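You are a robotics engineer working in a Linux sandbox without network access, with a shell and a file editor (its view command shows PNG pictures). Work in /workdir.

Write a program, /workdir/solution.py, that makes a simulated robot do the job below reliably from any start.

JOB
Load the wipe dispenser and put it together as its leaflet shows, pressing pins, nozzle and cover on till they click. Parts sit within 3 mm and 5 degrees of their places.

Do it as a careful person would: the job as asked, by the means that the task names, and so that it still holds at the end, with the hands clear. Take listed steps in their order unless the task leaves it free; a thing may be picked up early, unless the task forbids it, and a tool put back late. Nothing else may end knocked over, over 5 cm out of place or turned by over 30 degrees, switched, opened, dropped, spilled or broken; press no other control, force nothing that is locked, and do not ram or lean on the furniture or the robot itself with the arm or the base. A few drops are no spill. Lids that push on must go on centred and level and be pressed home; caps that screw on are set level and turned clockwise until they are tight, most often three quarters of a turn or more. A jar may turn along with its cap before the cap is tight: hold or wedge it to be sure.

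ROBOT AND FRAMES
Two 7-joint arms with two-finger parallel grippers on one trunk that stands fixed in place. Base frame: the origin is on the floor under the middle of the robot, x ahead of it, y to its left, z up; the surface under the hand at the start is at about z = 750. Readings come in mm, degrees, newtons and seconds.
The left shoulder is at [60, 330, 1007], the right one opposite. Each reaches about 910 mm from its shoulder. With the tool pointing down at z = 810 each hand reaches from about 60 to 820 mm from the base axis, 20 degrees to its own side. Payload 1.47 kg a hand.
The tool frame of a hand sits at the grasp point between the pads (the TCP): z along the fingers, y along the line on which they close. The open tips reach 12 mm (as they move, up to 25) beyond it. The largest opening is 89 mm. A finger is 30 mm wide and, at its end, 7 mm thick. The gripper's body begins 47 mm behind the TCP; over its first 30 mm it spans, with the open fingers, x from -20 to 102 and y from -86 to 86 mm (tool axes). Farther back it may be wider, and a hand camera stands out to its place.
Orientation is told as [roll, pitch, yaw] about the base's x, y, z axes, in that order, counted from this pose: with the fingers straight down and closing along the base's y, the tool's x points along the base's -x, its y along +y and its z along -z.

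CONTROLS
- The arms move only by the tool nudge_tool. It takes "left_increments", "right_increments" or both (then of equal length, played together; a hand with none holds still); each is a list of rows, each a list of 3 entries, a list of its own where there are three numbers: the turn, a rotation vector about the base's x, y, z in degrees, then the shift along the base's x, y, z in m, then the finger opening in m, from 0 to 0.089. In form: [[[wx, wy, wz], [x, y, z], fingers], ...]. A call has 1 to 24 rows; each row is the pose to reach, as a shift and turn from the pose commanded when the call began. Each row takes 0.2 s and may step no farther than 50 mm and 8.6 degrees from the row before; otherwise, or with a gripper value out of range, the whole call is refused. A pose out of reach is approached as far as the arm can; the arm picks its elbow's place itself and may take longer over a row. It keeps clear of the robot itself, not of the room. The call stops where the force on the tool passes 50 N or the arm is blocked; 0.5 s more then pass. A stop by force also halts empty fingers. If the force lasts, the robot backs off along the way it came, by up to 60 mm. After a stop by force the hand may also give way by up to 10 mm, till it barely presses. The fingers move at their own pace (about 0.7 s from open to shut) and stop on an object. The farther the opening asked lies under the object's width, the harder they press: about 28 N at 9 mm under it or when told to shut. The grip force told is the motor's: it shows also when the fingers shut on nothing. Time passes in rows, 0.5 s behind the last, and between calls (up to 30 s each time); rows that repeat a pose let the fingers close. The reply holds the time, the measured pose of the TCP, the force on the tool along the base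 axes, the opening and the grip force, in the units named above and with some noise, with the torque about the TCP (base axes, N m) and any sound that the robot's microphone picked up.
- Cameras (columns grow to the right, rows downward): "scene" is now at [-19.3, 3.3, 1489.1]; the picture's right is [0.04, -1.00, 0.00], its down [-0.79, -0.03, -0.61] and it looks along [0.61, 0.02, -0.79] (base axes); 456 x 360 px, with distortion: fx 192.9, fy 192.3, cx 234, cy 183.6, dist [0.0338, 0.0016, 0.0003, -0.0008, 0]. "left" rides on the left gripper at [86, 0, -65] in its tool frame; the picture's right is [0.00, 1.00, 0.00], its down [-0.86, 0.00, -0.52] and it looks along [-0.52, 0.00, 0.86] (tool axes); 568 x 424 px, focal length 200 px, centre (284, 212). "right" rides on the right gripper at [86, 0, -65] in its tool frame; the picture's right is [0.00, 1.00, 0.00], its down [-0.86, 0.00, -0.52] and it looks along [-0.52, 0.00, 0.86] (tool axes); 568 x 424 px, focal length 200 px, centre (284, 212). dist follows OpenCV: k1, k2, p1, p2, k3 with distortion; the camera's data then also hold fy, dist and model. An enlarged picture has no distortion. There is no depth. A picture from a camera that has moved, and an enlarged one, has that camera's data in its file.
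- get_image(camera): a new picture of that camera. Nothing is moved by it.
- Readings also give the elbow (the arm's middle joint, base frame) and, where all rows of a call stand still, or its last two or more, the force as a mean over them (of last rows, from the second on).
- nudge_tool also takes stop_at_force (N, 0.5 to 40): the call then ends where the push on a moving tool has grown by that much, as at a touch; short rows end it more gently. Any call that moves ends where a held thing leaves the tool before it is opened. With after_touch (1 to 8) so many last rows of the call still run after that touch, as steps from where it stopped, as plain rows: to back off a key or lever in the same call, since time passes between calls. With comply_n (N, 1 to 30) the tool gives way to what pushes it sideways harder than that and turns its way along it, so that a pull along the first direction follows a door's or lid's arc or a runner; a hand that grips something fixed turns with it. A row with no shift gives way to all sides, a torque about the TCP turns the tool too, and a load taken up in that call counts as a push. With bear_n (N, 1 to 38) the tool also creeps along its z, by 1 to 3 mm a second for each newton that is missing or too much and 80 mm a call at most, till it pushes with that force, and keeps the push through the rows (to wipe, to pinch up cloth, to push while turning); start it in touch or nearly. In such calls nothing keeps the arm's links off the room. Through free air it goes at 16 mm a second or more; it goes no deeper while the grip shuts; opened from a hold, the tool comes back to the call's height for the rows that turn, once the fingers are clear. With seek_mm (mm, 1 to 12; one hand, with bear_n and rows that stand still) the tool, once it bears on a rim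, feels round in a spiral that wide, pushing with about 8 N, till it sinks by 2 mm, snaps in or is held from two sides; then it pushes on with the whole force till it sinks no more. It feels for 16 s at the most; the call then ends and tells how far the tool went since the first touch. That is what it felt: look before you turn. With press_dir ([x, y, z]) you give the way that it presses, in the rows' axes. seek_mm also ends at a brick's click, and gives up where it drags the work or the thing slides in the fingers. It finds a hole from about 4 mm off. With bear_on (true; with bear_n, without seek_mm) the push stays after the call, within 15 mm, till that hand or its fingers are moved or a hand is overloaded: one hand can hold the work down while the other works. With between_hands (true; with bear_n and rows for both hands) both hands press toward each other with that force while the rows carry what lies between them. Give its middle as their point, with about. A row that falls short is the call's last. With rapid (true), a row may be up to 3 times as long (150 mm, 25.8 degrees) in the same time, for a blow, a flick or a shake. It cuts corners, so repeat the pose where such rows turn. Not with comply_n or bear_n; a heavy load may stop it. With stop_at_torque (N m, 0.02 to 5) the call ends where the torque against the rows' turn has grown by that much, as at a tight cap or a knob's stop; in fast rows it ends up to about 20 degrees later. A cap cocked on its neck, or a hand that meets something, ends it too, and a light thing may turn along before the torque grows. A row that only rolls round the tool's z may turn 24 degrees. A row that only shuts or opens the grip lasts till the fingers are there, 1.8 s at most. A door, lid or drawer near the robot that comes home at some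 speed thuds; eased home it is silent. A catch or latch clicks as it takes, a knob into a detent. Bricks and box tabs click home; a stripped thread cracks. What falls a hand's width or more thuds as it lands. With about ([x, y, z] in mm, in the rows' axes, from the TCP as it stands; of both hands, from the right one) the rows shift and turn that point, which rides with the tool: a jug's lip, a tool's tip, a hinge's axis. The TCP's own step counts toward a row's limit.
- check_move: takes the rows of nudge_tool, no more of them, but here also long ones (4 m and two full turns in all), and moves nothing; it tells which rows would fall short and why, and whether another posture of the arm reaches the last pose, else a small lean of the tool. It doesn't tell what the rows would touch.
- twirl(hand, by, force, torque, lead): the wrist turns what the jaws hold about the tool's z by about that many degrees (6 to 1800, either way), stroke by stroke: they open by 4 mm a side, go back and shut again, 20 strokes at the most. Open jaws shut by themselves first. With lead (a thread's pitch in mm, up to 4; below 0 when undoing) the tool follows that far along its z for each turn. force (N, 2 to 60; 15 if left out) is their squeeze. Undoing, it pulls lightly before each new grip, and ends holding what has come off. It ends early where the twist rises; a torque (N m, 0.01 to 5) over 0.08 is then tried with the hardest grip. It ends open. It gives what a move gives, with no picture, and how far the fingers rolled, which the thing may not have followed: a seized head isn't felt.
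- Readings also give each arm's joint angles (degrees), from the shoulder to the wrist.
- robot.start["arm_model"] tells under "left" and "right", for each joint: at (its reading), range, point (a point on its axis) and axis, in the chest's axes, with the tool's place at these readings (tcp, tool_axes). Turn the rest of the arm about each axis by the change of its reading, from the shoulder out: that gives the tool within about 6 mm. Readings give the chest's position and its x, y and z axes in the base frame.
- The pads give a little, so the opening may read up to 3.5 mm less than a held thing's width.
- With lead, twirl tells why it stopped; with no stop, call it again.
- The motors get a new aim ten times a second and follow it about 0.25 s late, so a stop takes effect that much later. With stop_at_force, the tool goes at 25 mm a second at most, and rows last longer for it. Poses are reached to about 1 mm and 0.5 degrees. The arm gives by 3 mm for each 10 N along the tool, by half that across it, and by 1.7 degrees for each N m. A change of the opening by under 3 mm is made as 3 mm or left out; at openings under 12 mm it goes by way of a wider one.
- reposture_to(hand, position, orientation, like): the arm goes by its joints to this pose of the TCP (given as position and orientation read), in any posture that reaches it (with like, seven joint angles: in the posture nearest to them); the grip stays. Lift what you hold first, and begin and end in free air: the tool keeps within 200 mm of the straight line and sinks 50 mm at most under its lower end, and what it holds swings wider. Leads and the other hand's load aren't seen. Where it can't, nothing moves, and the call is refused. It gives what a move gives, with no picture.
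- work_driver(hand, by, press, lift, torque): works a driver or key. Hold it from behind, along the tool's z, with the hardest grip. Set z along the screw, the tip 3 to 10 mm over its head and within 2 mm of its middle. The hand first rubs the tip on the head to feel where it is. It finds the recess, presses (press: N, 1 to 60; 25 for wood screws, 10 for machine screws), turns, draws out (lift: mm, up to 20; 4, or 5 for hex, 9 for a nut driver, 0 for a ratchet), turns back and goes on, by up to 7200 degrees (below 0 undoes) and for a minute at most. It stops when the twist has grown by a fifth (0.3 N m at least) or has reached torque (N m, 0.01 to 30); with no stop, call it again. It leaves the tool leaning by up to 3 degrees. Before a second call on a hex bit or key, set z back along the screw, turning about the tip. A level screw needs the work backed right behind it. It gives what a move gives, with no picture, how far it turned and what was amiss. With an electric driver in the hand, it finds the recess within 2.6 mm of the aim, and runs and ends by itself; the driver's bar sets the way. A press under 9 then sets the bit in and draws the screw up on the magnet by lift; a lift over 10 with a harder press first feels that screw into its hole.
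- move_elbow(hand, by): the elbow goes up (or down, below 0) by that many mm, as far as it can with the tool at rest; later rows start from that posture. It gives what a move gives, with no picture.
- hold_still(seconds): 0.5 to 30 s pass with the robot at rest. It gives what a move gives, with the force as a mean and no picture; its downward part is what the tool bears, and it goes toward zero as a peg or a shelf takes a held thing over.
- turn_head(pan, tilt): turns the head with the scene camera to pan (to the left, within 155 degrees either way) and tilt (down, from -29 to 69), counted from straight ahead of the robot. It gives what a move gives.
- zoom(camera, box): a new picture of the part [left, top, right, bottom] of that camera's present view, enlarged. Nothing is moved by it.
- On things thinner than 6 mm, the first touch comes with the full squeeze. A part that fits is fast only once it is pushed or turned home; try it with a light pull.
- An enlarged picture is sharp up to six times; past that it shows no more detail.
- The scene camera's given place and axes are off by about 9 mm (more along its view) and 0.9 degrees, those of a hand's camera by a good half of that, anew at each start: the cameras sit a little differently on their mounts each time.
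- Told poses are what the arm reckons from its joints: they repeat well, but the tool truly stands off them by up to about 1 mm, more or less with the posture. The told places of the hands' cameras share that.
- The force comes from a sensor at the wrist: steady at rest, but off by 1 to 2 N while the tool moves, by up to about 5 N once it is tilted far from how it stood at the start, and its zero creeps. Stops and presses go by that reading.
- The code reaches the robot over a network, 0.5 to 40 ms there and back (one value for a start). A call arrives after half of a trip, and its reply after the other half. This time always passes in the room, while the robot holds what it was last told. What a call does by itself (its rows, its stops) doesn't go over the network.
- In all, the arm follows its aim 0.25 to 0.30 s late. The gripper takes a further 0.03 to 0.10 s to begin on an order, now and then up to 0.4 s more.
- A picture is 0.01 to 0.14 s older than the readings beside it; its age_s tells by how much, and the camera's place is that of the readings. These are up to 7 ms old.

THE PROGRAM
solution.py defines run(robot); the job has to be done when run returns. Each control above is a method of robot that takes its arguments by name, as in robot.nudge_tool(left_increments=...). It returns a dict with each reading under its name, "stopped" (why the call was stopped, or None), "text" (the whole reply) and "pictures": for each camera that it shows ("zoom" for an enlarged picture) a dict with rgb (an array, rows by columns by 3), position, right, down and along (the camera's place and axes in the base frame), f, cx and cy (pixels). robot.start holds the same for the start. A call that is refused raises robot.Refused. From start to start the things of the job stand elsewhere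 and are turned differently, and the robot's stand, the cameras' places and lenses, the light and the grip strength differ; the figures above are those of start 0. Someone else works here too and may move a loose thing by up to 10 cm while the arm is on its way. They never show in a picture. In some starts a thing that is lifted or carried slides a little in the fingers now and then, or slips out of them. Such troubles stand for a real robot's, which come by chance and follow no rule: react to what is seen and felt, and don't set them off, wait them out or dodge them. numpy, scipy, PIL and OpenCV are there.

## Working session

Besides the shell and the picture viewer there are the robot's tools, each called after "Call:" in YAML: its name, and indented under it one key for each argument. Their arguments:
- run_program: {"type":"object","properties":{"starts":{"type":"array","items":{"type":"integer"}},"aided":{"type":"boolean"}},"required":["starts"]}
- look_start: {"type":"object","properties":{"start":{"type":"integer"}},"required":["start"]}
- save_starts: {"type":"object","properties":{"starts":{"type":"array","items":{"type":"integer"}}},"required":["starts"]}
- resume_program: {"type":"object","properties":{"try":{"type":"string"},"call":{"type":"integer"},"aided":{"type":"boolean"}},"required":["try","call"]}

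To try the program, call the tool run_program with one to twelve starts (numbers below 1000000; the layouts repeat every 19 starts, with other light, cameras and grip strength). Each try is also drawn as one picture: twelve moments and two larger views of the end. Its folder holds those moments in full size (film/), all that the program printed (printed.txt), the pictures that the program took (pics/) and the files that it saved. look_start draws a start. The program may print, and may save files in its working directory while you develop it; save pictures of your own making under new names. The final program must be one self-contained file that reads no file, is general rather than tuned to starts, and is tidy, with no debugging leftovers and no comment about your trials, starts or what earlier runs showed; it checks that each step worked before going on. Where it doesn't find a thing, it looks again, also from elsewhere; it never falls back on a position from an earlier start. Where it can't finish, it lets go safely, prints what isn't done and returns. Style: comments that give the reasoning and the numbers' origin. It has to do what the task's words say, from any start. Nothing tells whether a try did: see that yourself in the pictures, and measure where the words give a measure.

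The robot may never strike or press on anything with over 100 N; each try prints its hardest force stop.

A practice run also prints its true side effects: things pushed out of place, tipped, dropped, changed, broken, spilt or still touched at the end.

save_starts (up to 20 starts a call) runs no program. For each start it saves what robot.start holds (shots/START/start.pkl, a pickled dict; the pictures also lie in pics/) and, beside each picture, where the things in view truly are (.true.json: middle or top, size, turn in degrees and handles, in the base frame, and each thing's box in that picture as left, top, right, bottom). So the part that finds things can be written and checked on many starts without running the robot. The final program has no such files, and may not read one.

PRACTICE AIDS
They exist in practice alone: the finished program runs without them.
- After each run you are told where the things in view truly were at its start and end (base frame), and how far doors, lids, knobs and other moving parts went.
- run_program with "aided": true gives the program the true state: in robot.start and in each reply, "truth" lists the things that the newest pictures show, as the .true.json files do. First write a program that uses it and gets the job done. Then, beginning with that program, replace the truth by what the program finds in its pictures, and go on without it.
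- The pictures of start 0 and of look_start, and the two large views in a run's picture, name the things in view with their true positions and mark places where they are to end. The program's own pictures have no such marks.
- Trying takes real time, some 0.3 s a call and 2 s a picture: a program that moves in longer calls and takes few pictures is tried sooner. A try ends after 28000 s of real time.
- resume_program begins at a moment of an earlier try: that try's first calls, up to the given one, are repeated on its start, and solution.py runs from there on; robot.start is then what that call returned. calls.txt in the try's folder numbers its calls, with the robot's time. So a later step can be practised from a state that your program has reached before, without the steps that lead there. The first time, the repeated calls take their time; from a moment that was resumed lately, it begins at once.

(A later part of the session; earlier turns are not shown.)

```bash
cd /workdir; cat src/c_vision.py src/d_arm.py
```

```text
# ---------------------------------------------------------------- pictures and model fits

PICTURE = np.array([568, 424])
MOUNT = pose((86, 0, -65), roll=-31.15, yaw=90)  # a hand camera (right, down, along) as told
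SHADE = 0.35  # weight of brightness beside tint: shadows change the former, hardly the latter
GRAIN = 1.5  # grey levels by which neighbouring pixels differ even after smoothing


def colours(rgb):
    """Per pixel (log R/G, log B/G, weighted log brightness); +4 calms the grain in the dark."""
    x = rgb.astype(np.float32) + 4
    return np.dstack([np.log(x[..., 0] / x[..., 1]), np.log(x[..., 2] / x[..., 1]),
                      SHADE * np.log(x.mean(2))])


def pick_pixels(image, uv):
    """Interpolated values at picture coordinates, which count from the picture's corner."""
    uv = (uv - 0.5).astype(np.float32)
    return cv2.remap(image, uv[..., 0], uv[..., 1], cv2.INTER_LINEAR,
                     borderMode=cv2.BORDER_REPLICATE)


class Shot:
    """One picture of a hand camera; `screens` are the (shape, pose) pairs that may hide things.

    The camera's place is reckoned from the told tool pose, so that what is measured in
    the picture shares the small errors of the poses to which the arm is then sent."""

    def __init__(self, picture, arm, screens=()):
        self.rgb = cv2.GaussianBlur(picture['rgb'].astype(np.float32), (0, 0), 0.7)
        self.f, self.centre = picture['f'], np.array([picture['cx'], picture['cy']])
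        self.arm, self.tool, self.screens = arm, arm.tool, list(screens)

    @property
    def camera(self):
        return self.tool @ self.arm.mount

    @cached_property
    def colours(self):
        return colours(self.rgb)

    def project(self, points):
        local = apply(inverse(self.camera), points)
        depth = np.maximum(local[..., 2], 1.0)
        return self.centre + self.f * local[..., :2] / depth[..., None], depth

    def inside(self, uv, border=4):
        return ((uv > border) & (uv < np.array(self.rgb.shape[1::-1]) - border)).all(-1)

    def hidden(self, points, others=(), grow=1.0):
        out = np.zeros(len(points), bool)
        for shape, T in [*self.screens, *others]:
            out |= shape.crossing(T, self.camera[:3, 3], points, grow) < 1
        return out


class Edges:
    """The edges that a shape at a pose should show in a shot: its outline and its rims."""

    def __init__(self, shot, shape, T, others=()):
        self.shot, self.shape = shot, shape
        p, t, length, n0, n1, rim = shape.samples
        eye = shot.camera[:3, 3]
        sight = apply(inverse(T), eye) - p
        f0, f1 = (n0 * sight).sum(1), (n1 * sight).sum(1)
        keep = np.flatnonzero(np.where(rim, f0 > 0.2 * np.linalg.norm(sight, axis=1), f0 * f1 < 0))
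        keep = keep[shot.inside(shot.project(apply(T, p[keep]))[0])]
        world = apply(T, p[keep])
        own = shape.crossing(T, eye, world, -0.1)
        keep = keep[np.where(rim[keep], own > 1, np.isinf(own)) & ~shot.hidden(world, others)]
        self.local, self.rim, self.length = p[keep] @ shape.strain, rim[keep], length[keep]
        self.world = apply(T, self.local)
        self.uv, depth = shot.project(self.world)
        self.scale = shot.f / depth  # pixels per mm
        way = shot.project(apply(T, self.local + 0.5 * t[keep]))[0] - self.uv
        self.length = self.length * np.linalg.norm(way, axis=1) / (0.5 * self.scale)
        normal = way[:, ::-1] * (1, -1) / (np.linalg.norm(way, axis=1, keepdims=True) + 1e-9)
        outward = np.abs(f1[keep, None]) * n0[keep] + np.abs(f0[keep, None]) * n1[keep]
        outward /= np.linalg.norm(outward, axis=1, keepdims=True) + 1e-9
        out = shot.project(apply(T, self.local + 0.5 * outward))[0] - self.uv
        self.normal = normal * np.where((normal * out).sum(1) < 0, -1, 1)[:, None]

    def strength(self, inner, outer):
        """How much a step from colour inner to outer looks like one of these edges.

        An outline has the part's tint on its inner side; a rim is any step in brightness."""
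        rim = self.rim.reshape((-1,) + (1,) * (inner.ndim - 2))
        off_in, off_out = (np.linalg.norm(c[..., :2] - self.shape.tint, axis=-1) for c in (inner, outer))
        slack = 0.12 + 0.4 * norm(self.shape.tint)
        gate = np.clip(2 - off_in / slack, 0.1, 1) * np.clip(1 + (off_out - off_in) / 0.08, 0.1, 1)
        step = np.linalg.norm(outer - inner, axis=-1)
        return np.where(rim, step, step * gate)

    def search(self, reach):
        """For each sample the way (pixels along its normal) to the edge, and that edge's strength."""
        wide = np.maximum(reach * self.scale, 2.0)
        steps = np.arange(-int(wide.max()) - 4, int(wide.max()) + 5, dtype=float)
        uv = self.uv[:, None] + steps[:, None] * self.normal[:, None]
        aside = 1.2 * self.normal[:, None, ::-1] * (1, -1)
        rgb = sum(pick_pixels(self.shot.rgb, uv + k * aside) for k in (-1, 0, 1)) / 3
        c = colours(rgb)
        grain = GRAIN / (4 + (rgb[:, :-4] + rgb[:, 4:]).mean(2) / 2)
        strength = np.maximum(self.strength(c[:, :-4], c[:, 4:]) - grain, 0) + 1e-4
        place = steps[2:-2]
        best = np.argmax(np.sqrt(strength) * np.exp(-0.5 * (place / wide[:, None]) ** 2)
                         * (np.abs(place) <= wide[:, None]), 1)
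        # Logarithms draw a blurred edge toward its dark side, so its exact place is
        # taken from the plain colour step, by a parabola through the steepest slope.
        rows = np.arange(len(best))
        way = rgb[rows, best + 4] - rgb[rows, best]
        slope = np.einsum('ijk,ik->ij', rgb[:, 3:-1] - rgb[:, 1:-3], way)
        near = np.clip(best[:, None] + np.arange(-1, 2), 1, len(place) - 2)
        peak = near[rows, np.argmax(slope[rows[:, None], near], 1)]
        a, b, d = (slope[rows, peak + k] for k in (-1, 0, 1))
        fine = np.clip(0.5 * (a - d) / np.minimum(a - 2 * b + d, -1e-6), -1, 1)
        return place[peak] + fine, strength[rows, best]

    def sensitivity(self, origin):
        """Pixels along the normals per mm of shift and per degree of turn about origin."""
        R = self.shot.camera[:3, :3]
        ray = (self.uv - self.shot.centre) / self.shot.f
        push = (np.column_stack([self.normal, -(self.normal * ray).sum(1)]) @ R.T) * self.scale[:, None]
        return np.hstack([push, np.radians(np.cross(self.world - origin, push))])

    def best_shift(self, reach, plane):
        """The shift, up to reach along the plane's two axes, that lays the most samples on edges.
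        Of shifts that do about equally well, as along a lone edge, the shortest wins."""
        scale = float(np.median(self.scale))
        stride = max(scale * reach / 14, 1.0)
        soft = cv2.GaussianBlur(self.shot.colours, (0, 0), 0.7 * stride)
        line = np.arange(-reach * scale, reach * scale + 1, stride) / scale
        steps = np.stack(np.meshgrid(line, line), -1).reshape(-1, 2)
        uv = self.shot.project(self.world[:, None] + steps @ plane.T)[0]
        across = (1 + stride) * self.normal[:, None]
        strength = self.strength(pick_pixels(soft, uv - across), pick_pixels(soft, uv + across))
        scores = self.length @ np.sqrt(np.minimum(strength, 0.4))
        return plane @ steps[np.argmax(scores * (1 - 0.04 * ((steps / reach) ** 2).sum(1)))]


EDGE_MIN = 0.025  # colour steps under this are the pattern of the wood
FREE = (30, 30, 30, 30, 30, 30)  # how far a pose may be off: mm along, degrees about x, y, z


def weigh(edges, gap, strength, reach):
    """Weights that mute faint edges and those much farther off than the search expects.

    Neighbouring samples err alike, so a quarter span of edge counts as one measurement."""
    tolerance = np.maximum(0.35 * reach * edges.scale, 0.7)
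    return (4 * edges.length / edges.shape.span * np.clip(strength / EDGE_MIN - 0.7, 0, 1)
            / (1 + (gap / tolerance) ** 2) ** 2 / tolerance ** 2)


def fit(shape, T, shots, slack=FREE, others=(), reach=3.0, shift=0.0, axes=np.eye(3)):
    """Moves the pose T till the shape's edges lie on those in the shots.

    slack tells, along and about `axes`, how far T may be off; reach is the first search
    width at the edges, after a coarse shift of up to `shift`. Returns the pose and the
    share of the visible edges that then lie on a real one."""
    first = T
    frame = np.kron(np.eye(2), axes)
    prior = frame @ np.diag(1 / np.square(np.array(slack, float))) @ frame.T
    if shift:
        edges = Edges(shots[0], shape, T, others)
        if len(edges.uv) < 8:
            return T, 0.0
        plane, sight = shots[0].camera[:3, :2], apply(T, shape.middle) - shots[0].camera[:3, 3]
        if slack[2] < 3 and axes[2, 2] > 0.99:  # a thing of known height keeps it
            plane = plane - np.outer(sight, plane[2] / sight[2])
        first = T = moved(T, edges.best_shift(shift, plane))
    for width in np.geomspace(reach, 0.6, 8):
        origin = apply(T, shape.middle)
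        gone = np.r_[origin - apply(first, shape.middle), offset(first, T)[1]]
        H, g = prior.copy(), -prior @ gone
        if shape.round:  # its spin can't be seen
            H[3:, 3:] += 10 * np.outer(T[:3, 2], T[:3, 2])
        for shot in shots:
            edges = Edges(shot, shape, T, others)
            if len(edges.uv) >= 8:
                gap, strength = edges.search(width)
                J, w = edges.sensitivity(origin), weigh(edges, gap, strength, width)
                H += J.T @ (w[:, None] * J)
                g += J.T @ (w * gap)
        step = np.linalg.solve(H, g)
        T = moved(T, turn=step[3:])
        T[:3, 3] += origin + step[:3] - apply(T, shape.middle)
    shares = [support(shape, T, shot, others, 0.5 * len(shots)) for shot in shots]
    return T, min((share for share in shares if share is not None), default=0.0)


def support(shape, T, shot, others, within):
    """The share of the shape's visible edges that the shot shows `within` so many mm, or a pixel.

    One view fits to 0.5 mm; each further one disagrees with it by about as much again.
    None if too little of the shape is in sight to tell."""
    edges = Edges(shot, shape, T, others)
    if edges.length.sum() < 1.2 * shape.span:
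        return None
    gap, strength = edges.search(within + 0.4)
    good = (np.abs(gap) < np.maximum(within * edges.scale, 1.0)) & (strength > EDGE_MIN)
    return float(edges.length[good].sum() / edges.length.sum())


def calibrate(arm, views):
    """Finds how the camera sits on its mount from (shot, pose of the case fitted in it) pairs.

    With the right mount all views agree on one upright pose of the case, but for the half
    millimetre by which each posture puts the tool off. Unless that is allowed for, it is
    taken for a roll of the camera. Returns the pose and the remaining scatter in mm."""
    marks = []
    for shot, T in views:
        edges = Edges(shot, CASE, T)
        gap, strength = edges.search(0.6)
        marks.append((shot, edges, edges.uv + gap[:, None] * edges.normal,
                      np.sqrt(weigh(edges, gap, strength, 0.6))))
    start = arm.mount
    mean = np.mean([T[:3, 3] for _, T in views], 0)
    yaw = heading(views[0][1][:3, 0])

    def misses(x):
        """x: the mount's shift and turn, the case's shift and yaw, and a shift for each view."""
        arm.mount = start @ moved(np.eye(4), x[:3], x[3:6])
        case, out = pose(mean + x[6:9], yaw=yaw + x[9]), [x[:3] / 10, x[3:6], x[10:] / 0.5]
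        for (shot, edges, uv, w), own in zip(marks, x[10:].reshape(-1, 3)):
            out.append(w * ((shot.project(apply(case, edges.local) + own)[0] - uv) * edges.normal).sum(1))
        return np.concatenate(out)

    x = np.zeros(10 + 3 * len(views))
    for _ in range(3):
        r = misses(x)
        J = np.transpose([(misses(x + 1e-3 * d) - r) / 1e-3 for d in np.eye(len(x))])
        x -= np.linalg.lstsq(J, r, rcond=None)[0]
    r = misses(x)
    scatter = np.sqrt(r @ r / sum((w * e.scale) @ (w * e.scale) for _, e, _, w in marks))
    return pose(mean + x[6:9], yaw=yaw + x[9]), float(scatter)
# ---------------------------------------------------------------- arms

class Chain:
    """An arm's joints, for planning. Plans keep the third joint at 0, and so the elbow up."""

    EASY = np.array([20.0, 10, 0, 100, 0, 70, 0])
    # Inside these the arm keeps off the head, is not stretched, and has its wrist bent.
    # Near the last joint's end (175) the robot would swing its elbow far out instead.
    LOW = np.array([-100, -100, -100, 35, -100, 15, -158])
    HIGH = np.array([80, 100, 100, 177, 100, 160, 158])

    def __init__(self, start, side):
        model = start['arm_model'][side]
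        chest, self.tool = np.eye(4), np.eye(4)
        chest[:3] = np.transpose([*start['chest axes'], start['chest position']])
        self.tool[:3] = np.transpose([*model['tool_axes'], model['tcp']])
        self.tool = chest @ self.tool
        self.at, self.points = np.array(model['at']), apply(chest, model['point'])
        self.axes = np.array(model['axis']) @ chest[:3, :3].T
        self.axes /= np.linalg.norm(self.axes, axis=1, keepdims=True)
        self.skew = np.array([np.cross(np.eye(3), axis) for axis in self.axes])
        self.shoulder = self.points[0]

    def place(self, joints):
        """The tool's pose, and a point on each joint's axis with its direction."""
        a = np.radians(joints - self.at)[:, None, None]
        steps = np.tile(np.eye(4), (7, 1, 1))
        steps[:, :3, :3] += np.sin(a) * self.skew + (1 - np.cos(a)) * self.skew @ self.skew
        steps[:, :3, 3] = self.points - np.einsum('ijk,ik->ij', steps[:, :3, :3], self.points)
        frames = np.array(list(itertools.accumulate(steps, np.matmul)))
        turned = [np.einsum('ijk,ik->ij', frames[:, :3, :3], v) for v in (self.points, self.axes)]
        return frames[-1] @ self.tool, turned[0] + frames[:, :3, 3], turned[1]

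    def solve(self, T, near=None):
        """The joints that give the tool pose T, by damped Newton steps; None if there are none."""
        joints = self.EASY.copy() if near is None else np.array(near, float)
        free = [0, 1, 3, 4, 5, 6]
        if near is None:  # face the target, and roll the tool about right
            tool, _, axes = self.place(joints)
            joints[0] += axes[0, 2] * (heading(T[:3, 3] - self.shoulder)
                                       - heading(tool[:3, 3] - self.shoulder))
            tool, _, axes = self.place(joints)
            joints[6] = offset(tool, T)[1] @ axes[6]
        for _ in range(25):
            tool, points, axes = self.place(joints)
            shift, turn = offset(tool, T)
            if norm(shift) < 0.2 and norm(turn) < 0.1:
                return (joints + 180) % 360 - 180 if near is None else joints
            J = np.vstack([np.cross(axes, tool[:3, 3] - points).T / 300, axes.T])[:, free]
            error = np.r_[np.degrees(shift / 300), turn]
            step = np.linalg.solve(J.T @ J + 1e-4 * np.eye(6), J.T @ error)
            joints[free] += step * min(1, 25 / np.abs(step).max())
            if joints[3] < 15:  # the elbow is straight, and still the arm is too short
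                break
        return None

    def ease(self, joints):
        """Degrees that the joints stay inside their comfortable range; below 0 outside it."""
        return -99.0 if joints is None else np.minimum(joints - self.LOW, self.HIGH - joints).min()

    def links(self, joints):
        """Points along the forearm and the wrist."""
        points = self.place(joints)[1]
        return np.vstack([np.linspace(points[3], points[4], 7), np.linspace(points[4], points[6], 3)])

    @lru_cache(maxsize=8)
    def solids(self, joints, opening):
        """The whole arm as an obstacle to the other one."""
        T = self.place(joints)[0]
        return [(SHOULDER, pose(self.shoulder)), (fingers(opening), T), (PALM, T),
                *((LINK, pose(point)) for point in self.links(joints)[:-1])]


def line(A, B, step=40.0):
    """Poses from A (left out) to B, within a row's limits of 50 mm and 8.6 degrees."""
    shift, turn = offset(A, B)
    n = int(np.ceil(max(norm(shift) / step, norm(turn) / 8, 0.01)))
    return [moved(A, shift * k / n, turn * k / n) for k in range(1, n + 1)]


class Arm:
    """Moves, readings and pictures of one arm. `aim` follows the pose that is commanded."""

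    def __init__(self, robot, side):
        self.robot, self.side = robot, side
        self.chain = Chain(robot.start, side)
        self.focal = robot.start['pictures'][side]['f']
        self.mount = MOUNT
        self.held, self.grasp = None, None  # the part between the fingers, and how it was taken
        self.taken = None  # the part's pose in the tool frame when the fingers had shut
        self.clicks = 0
        outward = np.sign(self.chain.shoulder[1])
        # It waits out of the other arm's way, with its camera turned outward.
        self.rest = pose((350, outward * 350, 1040), yaw=-outward * 90) @ DOWN
        self.rest_joints = self.chain.solve(self.rest)
        self.note(robot.start)
        self.aim, self.order = self.tool, min(self.opening, 89)

    def note(self, reply):
        def reading(name):
            return reply.get(f'{self.side}_{name}')

        self.tool = pose(reading('position'), *reading('orientation')) @ DOWN
        self.force = np.array(reading('mean force') or reading('wrist_force'))
        self.opening = reading('grip_width')
        self.squeeze = reading('gripper_force')  #DEV
        self.joints = np.array(reading('joint angles'))
        self.stopped = reply['stopped']
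        self.text = reply['text']  #DEV
        self.clicks += bool(re.search('heard:.*(snap|click)', reply['text']))

    def watch(self):
        """Fingers that have lost their part close to the opening that was asked."""
        if self.held and (self.opening < self.order + 1 or 'left the tool' in (self.stopped or '')):
            raise Slipped(f'the {self.held.shape.name} slipped out of the fingers')

    def play(self, poses, **options):
        """Moves through the poses. Returns False if the robot stopped on the way."""
        for first in range(0, len(poses), 22):  # 22 rows of 8 degrees stay under half a turn
            batch = poses[first:first + 22]
            rows = [[turn.tolist(), (shift / 1000).tolist(), self.order / 1000]
                    for shift, turn in (offset(self.aim, T) for T in batch)]
            self.note(self.robot.nudge_tool(**{f'{self.side}_increments': rows}, **options))
            self.aim = self.tool if self.stopped else batch[-1]
            trace(self, len(rows), options)  #DEV
            self.watch()
            if self.stopped:
                return False
        return True

    def follow(self, poses):
        """Moves through free air and comes to rest at the last pose."""
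        if not self.play(poses + [poses[-1]] * 2):
            raise Retry(f'the {self.side} arm was stopped: {self.stopped}')
        # After a stop the commanded pose is known only to half a millimetre. Each move ends
        # with a scatter of that size, so a third of what is missing is put down to the aim.
        shift, turn = offset(self.aim, self.tool)
        if norm(shift) > 4 or norm(turn) > 2.5:
            self.aim = self.tool
            log(self.text)  #DEV
            raise Retry(f'the {self.side} arm fell short by {norm(shift):.0f} mm')
        self.aim = moved(self.aim, shift / 3, turn / 3)

    def glide(self, target, step=40.0):
        self.follow(line(self.aim, target, step))

    def align(self, target, within):
        """Glides to target, and comes in anew while the tool ends more than `within` mm aside.

        The joints ignore very small steps, hence the detour."""
        self.glide(target)
        for _ in range(4):
            if norm(offset(self.tool, target)[0][:2]) <= within:
                break
            self.follow([moved(target, (1.5, 1.5, 1.5), (0.8, 0.8, 0.8))] * 2 + [target])

    def feel(self, shift, step, force=3.0):
        """Moves by shift in rows of `step` mm till something pushes back. True at a touch.

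        The robot stops 0.25 s late and the arm is as stiff as 3 N/mm, so rows of 2 mm
        (10 mm/s) add some 7 N to the force."""
        return not self.play(line(self.aim, moved(self.aim, shift), step), stop_at_force=force)

    def bear_down(self, zero):
        """Presses harder and harder, by some 2.3 N a step, and yields the push before each step.

        zero: the force reading in free air. Sideways forces are let off as they come."""
        touch, before = self.tool, 0.0
        outward = (touch[:3, 3] - self.chain.shoulder) * (1, 1, 0)
        for _ in range(40):
            push = self.force - zero
            log('press', self.tool[2, 3], push, offset(touch, self.tool)[0][:2], self.clicks > 0)  #DEV
            yield push[2]
            # Under load the arm gives way outward, by 0.27 mm a newton, and would tip the part.
            aside = (0.6 * offset(self.tool, touch)[0] + push / 8
                     - 0.27 * max(push[2] - before, 0) * outward / norm(outward))
            before = push[2]
            self.play([moved(self.aim, (*aside[:2], -2))] * 3)

    def bear(self, force):
        """From a light touch, presses on till it bears with about that force, and stays so."""
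        level = self.tool[2, 3]
        for push in self.bear_down(self.force):
            if push > force or self.tool[2, 3] < level - 5:
                break

    def lift(self, height):
        """Eases off what the tool bears on, and rises. A stop of the other arm may have eased
        it off already, so the aim is then taken anew from the reading."""
        clear = raised(self.tool, height)
        self.play(line(self.aim, self.tool, 10) + line(self.tool, clear) + [clear] * 2)
        self.aim = self.tool

    def grip(self, opening):
        self.order = float(np.clip(opening, 0, 89))
        self.play([self.aim] * 4)

    def swing(self, target, joints):
        """Goes to target by the joints. Unlike long runs of rows, over which the elbow wanders
        outward, this ends in the very posture that the planning assumes."""
        told = Rotation.from_matrix((target @ DOWN)[:3, :3]).as_euler('xyz', degrees=True)
        try:
            self.note(self.robot.reposture_to(hand=self.side, position=target[:3, 3].tolist(),
                                              orientation=told.tolist(), like=joints.tolist()))
        except self.robot.Refused:  # the same way is then gone in rows
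            way = [self.chain.place(q)[0] for q in np.linspace(self.joints, joints, 16)[1:-1]]
            log('swing refused', target @ DOWN, joints)  #DEV
            return self.follow([T for ends in zip([self.aim, *way], [*way, target]) for T in line(*ends)])
        self.aim = self.tool if self.stopped else target
        trace(self, 0, 'reposture')  #DEV
        self.watch()
        if self.stopped:
            raise Retry(f'the {self.side} arm was stopped: {self.stopped}')

    def look(self, points=None, screens=()):
        """A picture, enlarged to just hold the points; six times is as sharp as it gets."""
        corner, size = np.zeros(2), PICTURE.astype(float)
        if points is not None:
            local = apply(inverse(self.tool @ self.mount), points)
            uv = PICTURE / 2 + self.focal * local[:, :2] / np.maximum(local[:, 2:], 1)
            low, high = np.clip([uv.min(0), uv.max(0)], 0, PICTURE)
            size = PICTURE * np.clip(max((high - low) / PICTURE), 1 / 6, 1)
            corner = np.clip((low + high - size) / 2, 0, PICTURE - size)
        reply = self.robot.zoom(camera=self.side, box=[*corner.tolist(), *(corner + size).tolist()])
        shot = Shot(reply['pictures']['zoom'], self, [(fingers(round(self.opening)), self.tool), *screens])
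        keep(shot, reply)  #DEV
        return shot
```

```bash
cd /workdir; cat src/e_scene.py src/f_find.py
```

```text
# ---------------------------------------------------------------- the scene and free ways

class Part:
    """A part of the kit. Its pose is told in the frame of its holder: the case once it is
    set in, an arm while it is carried, and the base frame (no holder) while it lies loose."""

    def __init__(self, shape, T):
        self.shape, self.local, self.holder = shape, T, None

    @property
    def pose(self):
        if self.holder is None:
            return self.local
        return (self.holder.tool if isinstance(self.holder, Arm) else self.holder.pose) @ self.local

    def put(self, T, holder=None):
        self.holder, self.local = holder, np.eye(4)
        self.local = inverse(self.pose) @ T
        self.local[:3, :3] = Rotation.from_matrix(self.local[:3, :3]).as_matrix()  # no drift in scale

    @property
    def middle(self):
        return apply(self.pose, self.shape.middle)


def gap(points, solids, most):
    """The least distance from the points to the solids, up to `most`."""
    low, high = points.min(0) - most, points.max(0) + most
    for shape, T in solids:
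        middle = apply(T, shape.middle)
        if norm(np.clip(middle, low, high) - middle) < shape.span:
            most = min(most, shape.distance(T, points).min())
    return most


AMPLE = 15.0  # a gap that needs no more care


class Scene:
    """What is known of the room, and the poses and ways that are free in it."""

    def __init__(self, arms):
        self.arms, self.board, self.parts = arms, None, []
        self.case, self.lid = None, None  # the lid once it is on
        self.active = None  # the arm that is out; the other one waits

    def loose(self, shape=None):
        return [p for p in self.parts if p.holder is None and p is not self.case
                and p.shape is (shape or p.shape)]

    def inset(self, at):
        """How far a point lies inside the board's edges."""
        return (BOARD.size[:2] / 2 - np.abs(apply(inverse(self.board), at)[:2])).min()

    def ground(self):
        if self.board is None:
            return [(TABLE, pose((0, 0, TABLE_TOP)))]
        return [(BOARD, self.board), (TABLE, raised(self.board, -BOARD_THICKNESS))]

    def things(self, but=()):
        """The parts that are not in a hand, and the fixtures on the board."""
        solids = [(p.shape, p.pose) for p in self.parts
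                  if p not in but and not isinstance(p.holder, Arm)]
        if self.board is not None:
            solids += [(RACK, self.board @ RACK_ON_BOARD), (STANDS, self.board)]
        return solids

    def screens(self, but=()):
        """What may hide a part. The board counts as lower, to leave the parts on it their foot."""
        return self.things(but) + [(BOARD, raised(self.board, -1.5))]

    def walls(self):
        if self.board is None:
            return []
        return [(LEAFLET, self.board @ LEAFLET_ON_BOARD), (CLUTTER, self.board)]

    def other(self, arm):
        """The solids of the other arm. If that one is out, it is parked before this one moves."""
        other = next(a for a in self.arms if a is not arm)
        parked = other is self.active
        return other.chain.solids(tuple(other.rest_joints if parked else other.joints),
                                  89 if parked else round(other.opening))

    def room(self, arm, T, joints, opening, but=(), load=None, skim=False):
        """The free room around a hand at T, less what each of its parts should keep anyway.

        The fingers are modelled closely, and with `skim` they may come as near to the level
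        ground as they like; palm and links are known less well. The robot itself refuses to
        bring its arms within some 10 mm of each other, so they keep 20 mm apart."""
        things, ground, other = self.things(but) + self.walls(), self.ground(), self.other(arm)
        tips, palm = apply(T, finger_points(round(opening))), apply(T, PALM_POINTS)
        links, own = arm.chain.links(joints), [(SHOULDER, pose(arm.chain.shoulder))]
        checks = [(tips, things + own, 0), (palm, things + own + ground, 4), (links, things + ground, LINK_RADIUS),
                  (tips, other, 20), (palm, other, 20), (links, other, LINK_RADIUS + 20)]
        if load is not None:
            checks.append((apply(T @ load.local, load.shape.skin), things + ground + other, 0))
        return min(gap(tips, ground, AMPLE) * (100 if skim else 1),
                   *(gap(points, solids, AMPLE + keep) - keep for points, solids, keep in checks))

    def room_at(self, arm, T):
        """The room for the arm as it is, with its load, at T; below 0 if T is hard to reach."""
        joints = arm.chain.solve(T)
        if arm.chain.ease(joints) < 0:
            return -1.0
        return self.room(arm, T, joints, arm.order, load=arm.held)

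    def travel(self, arm, target):
        """Moves the arm to target: straight if that is short and free; else up and in as far
        as needed, across by the joints, and down. Low ways come first, as a part may slip."""
        chain, goal = arm.chain, arm.chain.solve(target)
        if goal is None:
            raise Retry(f'the {arm.side} arm cannot reach that far')

        def room(T, joints):
            return self.room(arm, T, joints, arm.order, load=arm.held)

        def leg(A, B, joints):
            """The room on a straight line, which need not be ampler than at its ends."""
            spare = AMPLE - min(room(A, joints), room(B, joints))
            return min(room(T, joints) for T in line(A, B, 20)) + spare

        if np.abs(goal - arm.joints).max() < 30 and leg(arm.aim, target, goal) > AMPLE - 1:
            return arm.glide(target)
        best, most = None, 3.0
        for height, pull in ((110, 0), (150, 0), (190, 0), (170, 60), (220, 60), (220, 140),
                             (290, 140), (290, 220)):
            vias = []
            for T in (arm.aim, target):
                inward = (chain.shoulder - T[:3, 3]) * (1, 1, 0)
                inward *= np.clip(norm(inward) - 330, 0, pull) / norm(inward)
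                vias.append(moved(T, inward + max(TABLE_TOP + height - T[2, 3], 0) * UP))
            first, last = chain.solve(vias[0], arm.joints), chain.solve(vias[1], goal)
            if min(chain.ease(first), chain.ease(last)) < -10:
                continue
            steps = np.linspace(first, last, int(np.abs(last - first).max() / 5) + 6)
            least = min(leg(arm.aim, vias[0], first), leg(vias[1], target, last),
                        *(room(chain.place(q)[0], q) for q in steps))
            if least > most:
                best, most = (vias, last), least
            if least > AMPLE - 1:
                break
        if best is None:
            raise Retry(f'no free way for the {arm.side} arm')
        (up, over), last = best
        if norm(offset(arm.aim, up)[0]) > 1:
            arm.glide(up)
        arm.swing(over, last)
        arm.glide(target)

    def park(self, arm):
        """Takes an arm out of the way, past the other one wherever that is."""
        active, self.active = self.active, arm
        self.travel(arm, arm.rest)
        self.active = None if active is arm else active


def settle(shape, T, way, under):
    """T slid along the unit vector `way` till the shape rests on the solids under it."""
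    T = moved(T, -30 * way)
    for _ in range(12):
        T = moved(T, way * gap(apply(T, shape.skin), under, 30))
    return T


def view_pose(point, distance, yaw, tilt):
    """The tool pose from which the camera sees point 12 degrees off the tool's axis, which is
    midway between the picture's edge and the fingers. At a tilt of 12 it looks straight down."""
    T = pose(pitch=tilt, yaw=yaw) @ DOWN
    T[:3, 3] = point - apply(T, MOUNT[:3, 3] + distance * pose(pitch=-12)[:3, 2])
    return T
# ---------------------------------------------------------------- finding parts

CELL = 2.0  # mm, of the map onto which pictures are laid


def grid(x, y):
    return np.stack(np.meshgrid(x, y, [0.0]), -1)[:, :, 0]


MAP = grid(np.arange(-500, 500, CELL), np.arange(-300, 300, CELL))


def level(length, width, beyond=np.nan):
    """Heights over the map: 0 in a rectangle round its middle. Where they are NaN, nothing is sought."""
    return np.where((np.abs(MAP[..., :2]) < (length / 2, width / 2)).all(-1), 0, beyond)


GROUND = level(*BOARD.size[:2], -BOARD_THICKNESS) + level(1000, BOARD.size[1] + 2 * TABLE_FRONT + 16)
# The faces by which a part is spotted from above: length, width, corner radius, height, the
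# range of its log brightness over the wood's, and the least score. The steel plate mirrors:
# either it is bright, or it looks like the wood and its collar is dark.
FACES = {CASE: [(168, 84, 10, 55, -1.2, 1, 0.25)], LID: [(168, 84, 10, 12, 0, 2, 0.65)],
         REFILL: [(124, 56, 1, 16, 0.1, 2, 0.7)], PAD: [(127, 57, 1, 16, -1, 1, 0.7)],
         PLATE: [(124, 56, 6, 3, -1, 2, 0.55), (68, 24, 12, 12, -3, -0.35, 0.5)],
         COVER: [(48, 48, 24, 12, -0.55, 1, 0.6)], NOZZLE: [(38, 38, 19, 10, -1.5, 1, 0.45)],
         PIN: [(16, 16, 8, 8, -3, -0.15, 0.3)], WINDOW: [(58, 56, 1, 4, -0.5, 1, 0.5)]}


@lru_cache(maxsize=None)
def stencil(length, width, radius, yaw):
    """A filter that gives the mean over a face less half the mean over a band round it."""
    cells = int((np.hypot(length, width) / 2 + 8) / CELL)
    side = np.arange(-cells, cells + 1) * CELL
    d = Block(length, width, -99, 99, radius).distance(apply(pose(yaw=-yaw), grid(side, side)))
    face, band = d < 0, (d > 2) & (d < 8)
    return (face / face.sum() - 0.5 * band / band.sum()).astype(np.float32)


def tinted(colour, shape, behind):
    """Where colours are those of the shape rather than of what lies behind it.

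    Glare and blur draw a tint toward the latter, so only nearness to that counts against it."""
    off, off_behind = (np.linalg.norm(colour[..., :2] - c, axis=-1) for c in (shape.tint, behind))
    return (off < 0.2 + 0.45 * norm(shape.tint)) & (off < 1.2 * off_behind)


def spots(shot, shape, frame, floor, known=()):
    """Places and headings, best first, where the shape's colour fills a face of its size.

    Searched is the floor, which is told in `frame`, except where known things show."""
    for length, width, radius, height, dark, bright, least in FACES[shape]:
        points = apply(frame, MAP + (height + np.nan_to_num(floor))[..., None] * UP)
        uv = shot.project(points)[0]
        seen = shot.inside(uv) & np.isfinite(floor)
        if not (seen & (floor == 0)).any():
            return
        colour = pick_pixels(shot.colours, uv)
        wood = np.median(colour[seen & (floor == 0)], 0)
        light = (colour[..., 2] - wood[2]) / SHADE
        mask = seen & tinted(colour, shape, wood[:2]) & (light > dark) & (light < bright)
        for other, T in [*shot.screens, *known]:
            mask[mask] = np.isinf(other.crossing(T, shot.camera[:3, 3], points[mask], 2.0))
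        yaws = range(0, 180, 6) if length > width else [0]
        scores = np.array([cv2.filter2D(mask.astype(np.float32), -1, stencil(length, width, radius, yaw),
                                        borderType=cv2.BORDER_CONSTANT) for yaw in yaws])
        best, turn = scores.max(0), np.take(yaws, scores.argmax(0))
        for _ in range(8):
            cell = np.unravel_index(best.argmax(), best.shape)
            if best[cell] < least:
                break
            yield points[cell], heading(frame[:3, 0]) + turn[cell]
            best[np.linalg.norm(MAP - MAP[cell], axis=-1) < max(width, length / 2)] = 0


LEVEL = (30, 30, 0.5, 0.3, 0.3, 30)  # the slack of a thing that lies flat at a known height
TIPPED = (30, 30, 1.5, 15, 15, 30)
ASKEW = (30, 30, 10, 20, 20, 30)  # of one that has come to lie on other things
SLOTTED = (10, 10, 0.5, 5, 2, 3)  # of a window in its holder, in its own axes


def locate(scene, shape, shot, at, yaw, others):
    """The best fitting of the ways in which a part may lie on the ground where the shot shows `at`.

    Returns its pose and the support. The rarer ways have to fit better by their handicap."""
    sight = at - shot.camera[:3, 3]
    sight /= norm(sight)
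    local = apply(inverse(scene.board), at)
    grounds = [scene.ground() + [(STANDS, scene.board)] * (shape is PAD)]
    if scene.inset(at) < 25 and shape.span < 45:  # it may lie low behind the board's edge
        grounds.append(scene.ground()[1:])
    if shape is PIN:  # it lies on its head's side, is tipped by 17 degrees onto its tip, or stands on its head
        ways = [(pose(pitch=pitch, yaw=a), LEVEL, handicap)
                for pitch, handicap in ((90, 0), (73, 0.04)) for a in range(0, 360, 30)]
        ways.append((pose(pitch=180), LEVEL, 0.05))
    else:
        flat = [pose(roll=90, yaw=yaw + a) for a in (0, 90)] if shape is WINDOW else [pose(yaw=yaw)]
        ways = [(moved(A, turn=a * UP), LEVEL, 0) for A in flat for a in ((0,) if shape.round else (0, -4, 4))]
        for axis in np.flatnonzero(np.abs(local[:2]) > BOARD.size[:2] / 2 - 0.6 * shape.span):
            hinge = np.cross(UP, scene.board[:3, axis]) * np.sign(local[axis])  # the board's edge
            ways += [(moved(A, turn=tip * hinge), TIPPED, 0.05) for A in flat for tip in (8, 22, 36)]
    results = [(pose(at), 0.0)]
    for (A, slack, handicap), under in itertools.product(ways, grounds):
        T = moved(A, at - apply(A, shape.middle + 6 * (shape is PIN) * UP))
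        T, share = fit(shape, settle(shape, T, sight, under), [shot], slack, others, shift=5 + shape.span / 8)
        if slack is TIPPED:
            T, share = fit(shape, settle(shape, T, sight, under), [shot], slack, others)
        # It can't be inside the board, or in the air before the table.
        if (gap(apply(T, shape.skin), scene.ground(), 0) > -3.5
                and apply(inverse(scene.board) @ T, shape.middle)[1] > -BOARD.size[1] / 2 - TABLE_FRONT - 3):
            results.append((T, share - handicap))
    return max(results, key=lambda result: result[1])


class Evidence:
    """What a shot tells, on a coarse grid, about a shape whose pose is unknown."""

    STRIDE = 3

    def __init__(self, shot, shape, solids):
        self.shot, camera = shot, shot.camera
        uv = grid(*(np.arange(self.STRIDE / 2, n, self.STRIDE) for n in PICTURE))[..., :2]
        rays = np.dstack([(uv - shot.centre) / shot.f, np.ones(uv.shape[:2])]).reshape(-1, 3)
        solids = [*shot.screens, *solids]
        depths = np.array([s.crossing(T, camera[:3, 3], apply(camera, rays), 0) for s, T in solids])
        nearest, self.depth = depths.argmin(0), depths.min(0).reshape(uv.shape[:2])
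        colour = pick_pixels(shot.colours, uv).reshape(-1, 3)
        wood = np.median(colour[np.array([s in (BOARD, TABLE) for s, _ in solids])[nearest], :2], 0)
        behind = np.array([s.tint or wood for s, _ in solids])[nearest]
        # Before a thing of the same colour, the shape's colour proves next to nothing.
        proof = np.where(np.linalg.norm(behind - shape.tint, axis=1) < 0.15, 0.15, 1)
        self.gain = np.where(tinted(colour, shape, behind), proof, -1).reshape(uv.shape[:2])

    def at(self, points):
        """1 for points that show in the shape's colour, -1 in another, 0 for hidden ones."""
        uv, depth = self.shot.project(points)
        column, row = np.moveaxis(np.clip(uv, 0, PICTURE - 3).astype(int) // self.STRIDE, -1, 0)
        return self.gain[row, column] * (self.shot.inside(uv) & (depth < self.depth[row, column] + 1))


def swarm(shape, shots, solids, centre):
    """Poses, best first, in which the shape covers most of what has its colour in all the shots.

    Searched is every turn and every place within 150 mm of centre and 110 mm over the table.
    The best of many random poses each climb on by random steps that get smaller."""
    views, dice = [Evidence(shot, shape, solids) for shot in shots], np.random.default_rng(0)
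    points, normals = shape.surface[0] - shape.middle, shape.surface[1]

    def score(middles, turns):
        world, total = middles[:, None] + points @ turns.swapaxes(1, 2), 0
        for view in views:
            sight = view.shot.camera[:3, 3] - middles
            # Each point counts by the size at which its patch of the surface shows.
            sight = np.einsum('ij,ijk->ik', sight / np.linalg.norm(sight, axis=1, keepdims=True) ** 3, turns)
            total = total + (view.at(world) * np.maximum(sight @ normals.T, 0)).sum(1)
        return total

    middles = (*centre[:2], TABLE_TOP) + dice.uniform((-150, -150, 0), (150, 150, 110), (300000, 3))
    middles = middles[np.argsort(-sum(view.at(middles) for view in views))[:int(60 * shape.span)]]
    turns = Rotation.from_quat(dice.normal(size=(len(middles), 4))).as_matrix()
    best = np.argsort(-score(middles, turns))[:60]
    middles, turns = middles[best], turns[best]
    for size in np.geomspace(0.3, 0.02, 16):  # of the span, and in radians
        steps = dice.normal(0, size, (len(middles), 30, 6)) * (dice.random((len(middles), 30, 6)) < 0.6)
        steps[:, 0] = 0
        middles = (middles[:, None] + 0.7 * shape.span * steps[..., :3]).reshape(-1, 3)
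        turns = Rotation.from_rotvec(steps[..., 3:].reshape(-1, 3)).as_matrix() @ np.repeat(turns, 30, 0)
        scores = score(middles, turns).reshape(-1, 30)
        order = np.argsort(-scores.max(1))[:max(len(scores) - 3, 20)]
        best = 30 * order + scores.argmax(1)[order]
        middles, turns = middles[best], turns[best]
    for middle, turn in zip(middles, turns):
        T = np.eye(4)
        T[:3] = np.column_stack([turn, middle - turn @ shape.middle])
        yield T


def discover(scene, shape, shots, centre):
    """The pose of a part that may lie anyhow near centre, from shots of several sides, and its support."""
    others = scene.screens()
    solids = scene.things() + scene.ground() + [(LEAFLET, scene.board @ LEAFLET_ON_BOARD)]
    best = (None, 0.0)
    for T in swarm(shape, shots, solids + [(BEYOND, scene.board)], centre):
        T = fit(shape, T, shots, ASKEW, others, 2 + shape.span / 15)[0]
        share = np.median([support(shape, T, shot, others, 1.0) or 0.0 for shot in shots])
        if share > best[1] and -3.5 < gap(apply(T, shape.skin), solids, 9) < 5:  # it rests on something
            best = (T, share)
        if best[1] > 0.92:
            break
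    T = best[0]
    if shape in SLABS and T is not None and T[2, 2] < 0:  # both its sides are alike
        best = (T @ pose(shape.middle * 2, roll=180), best[1])
    return best
```

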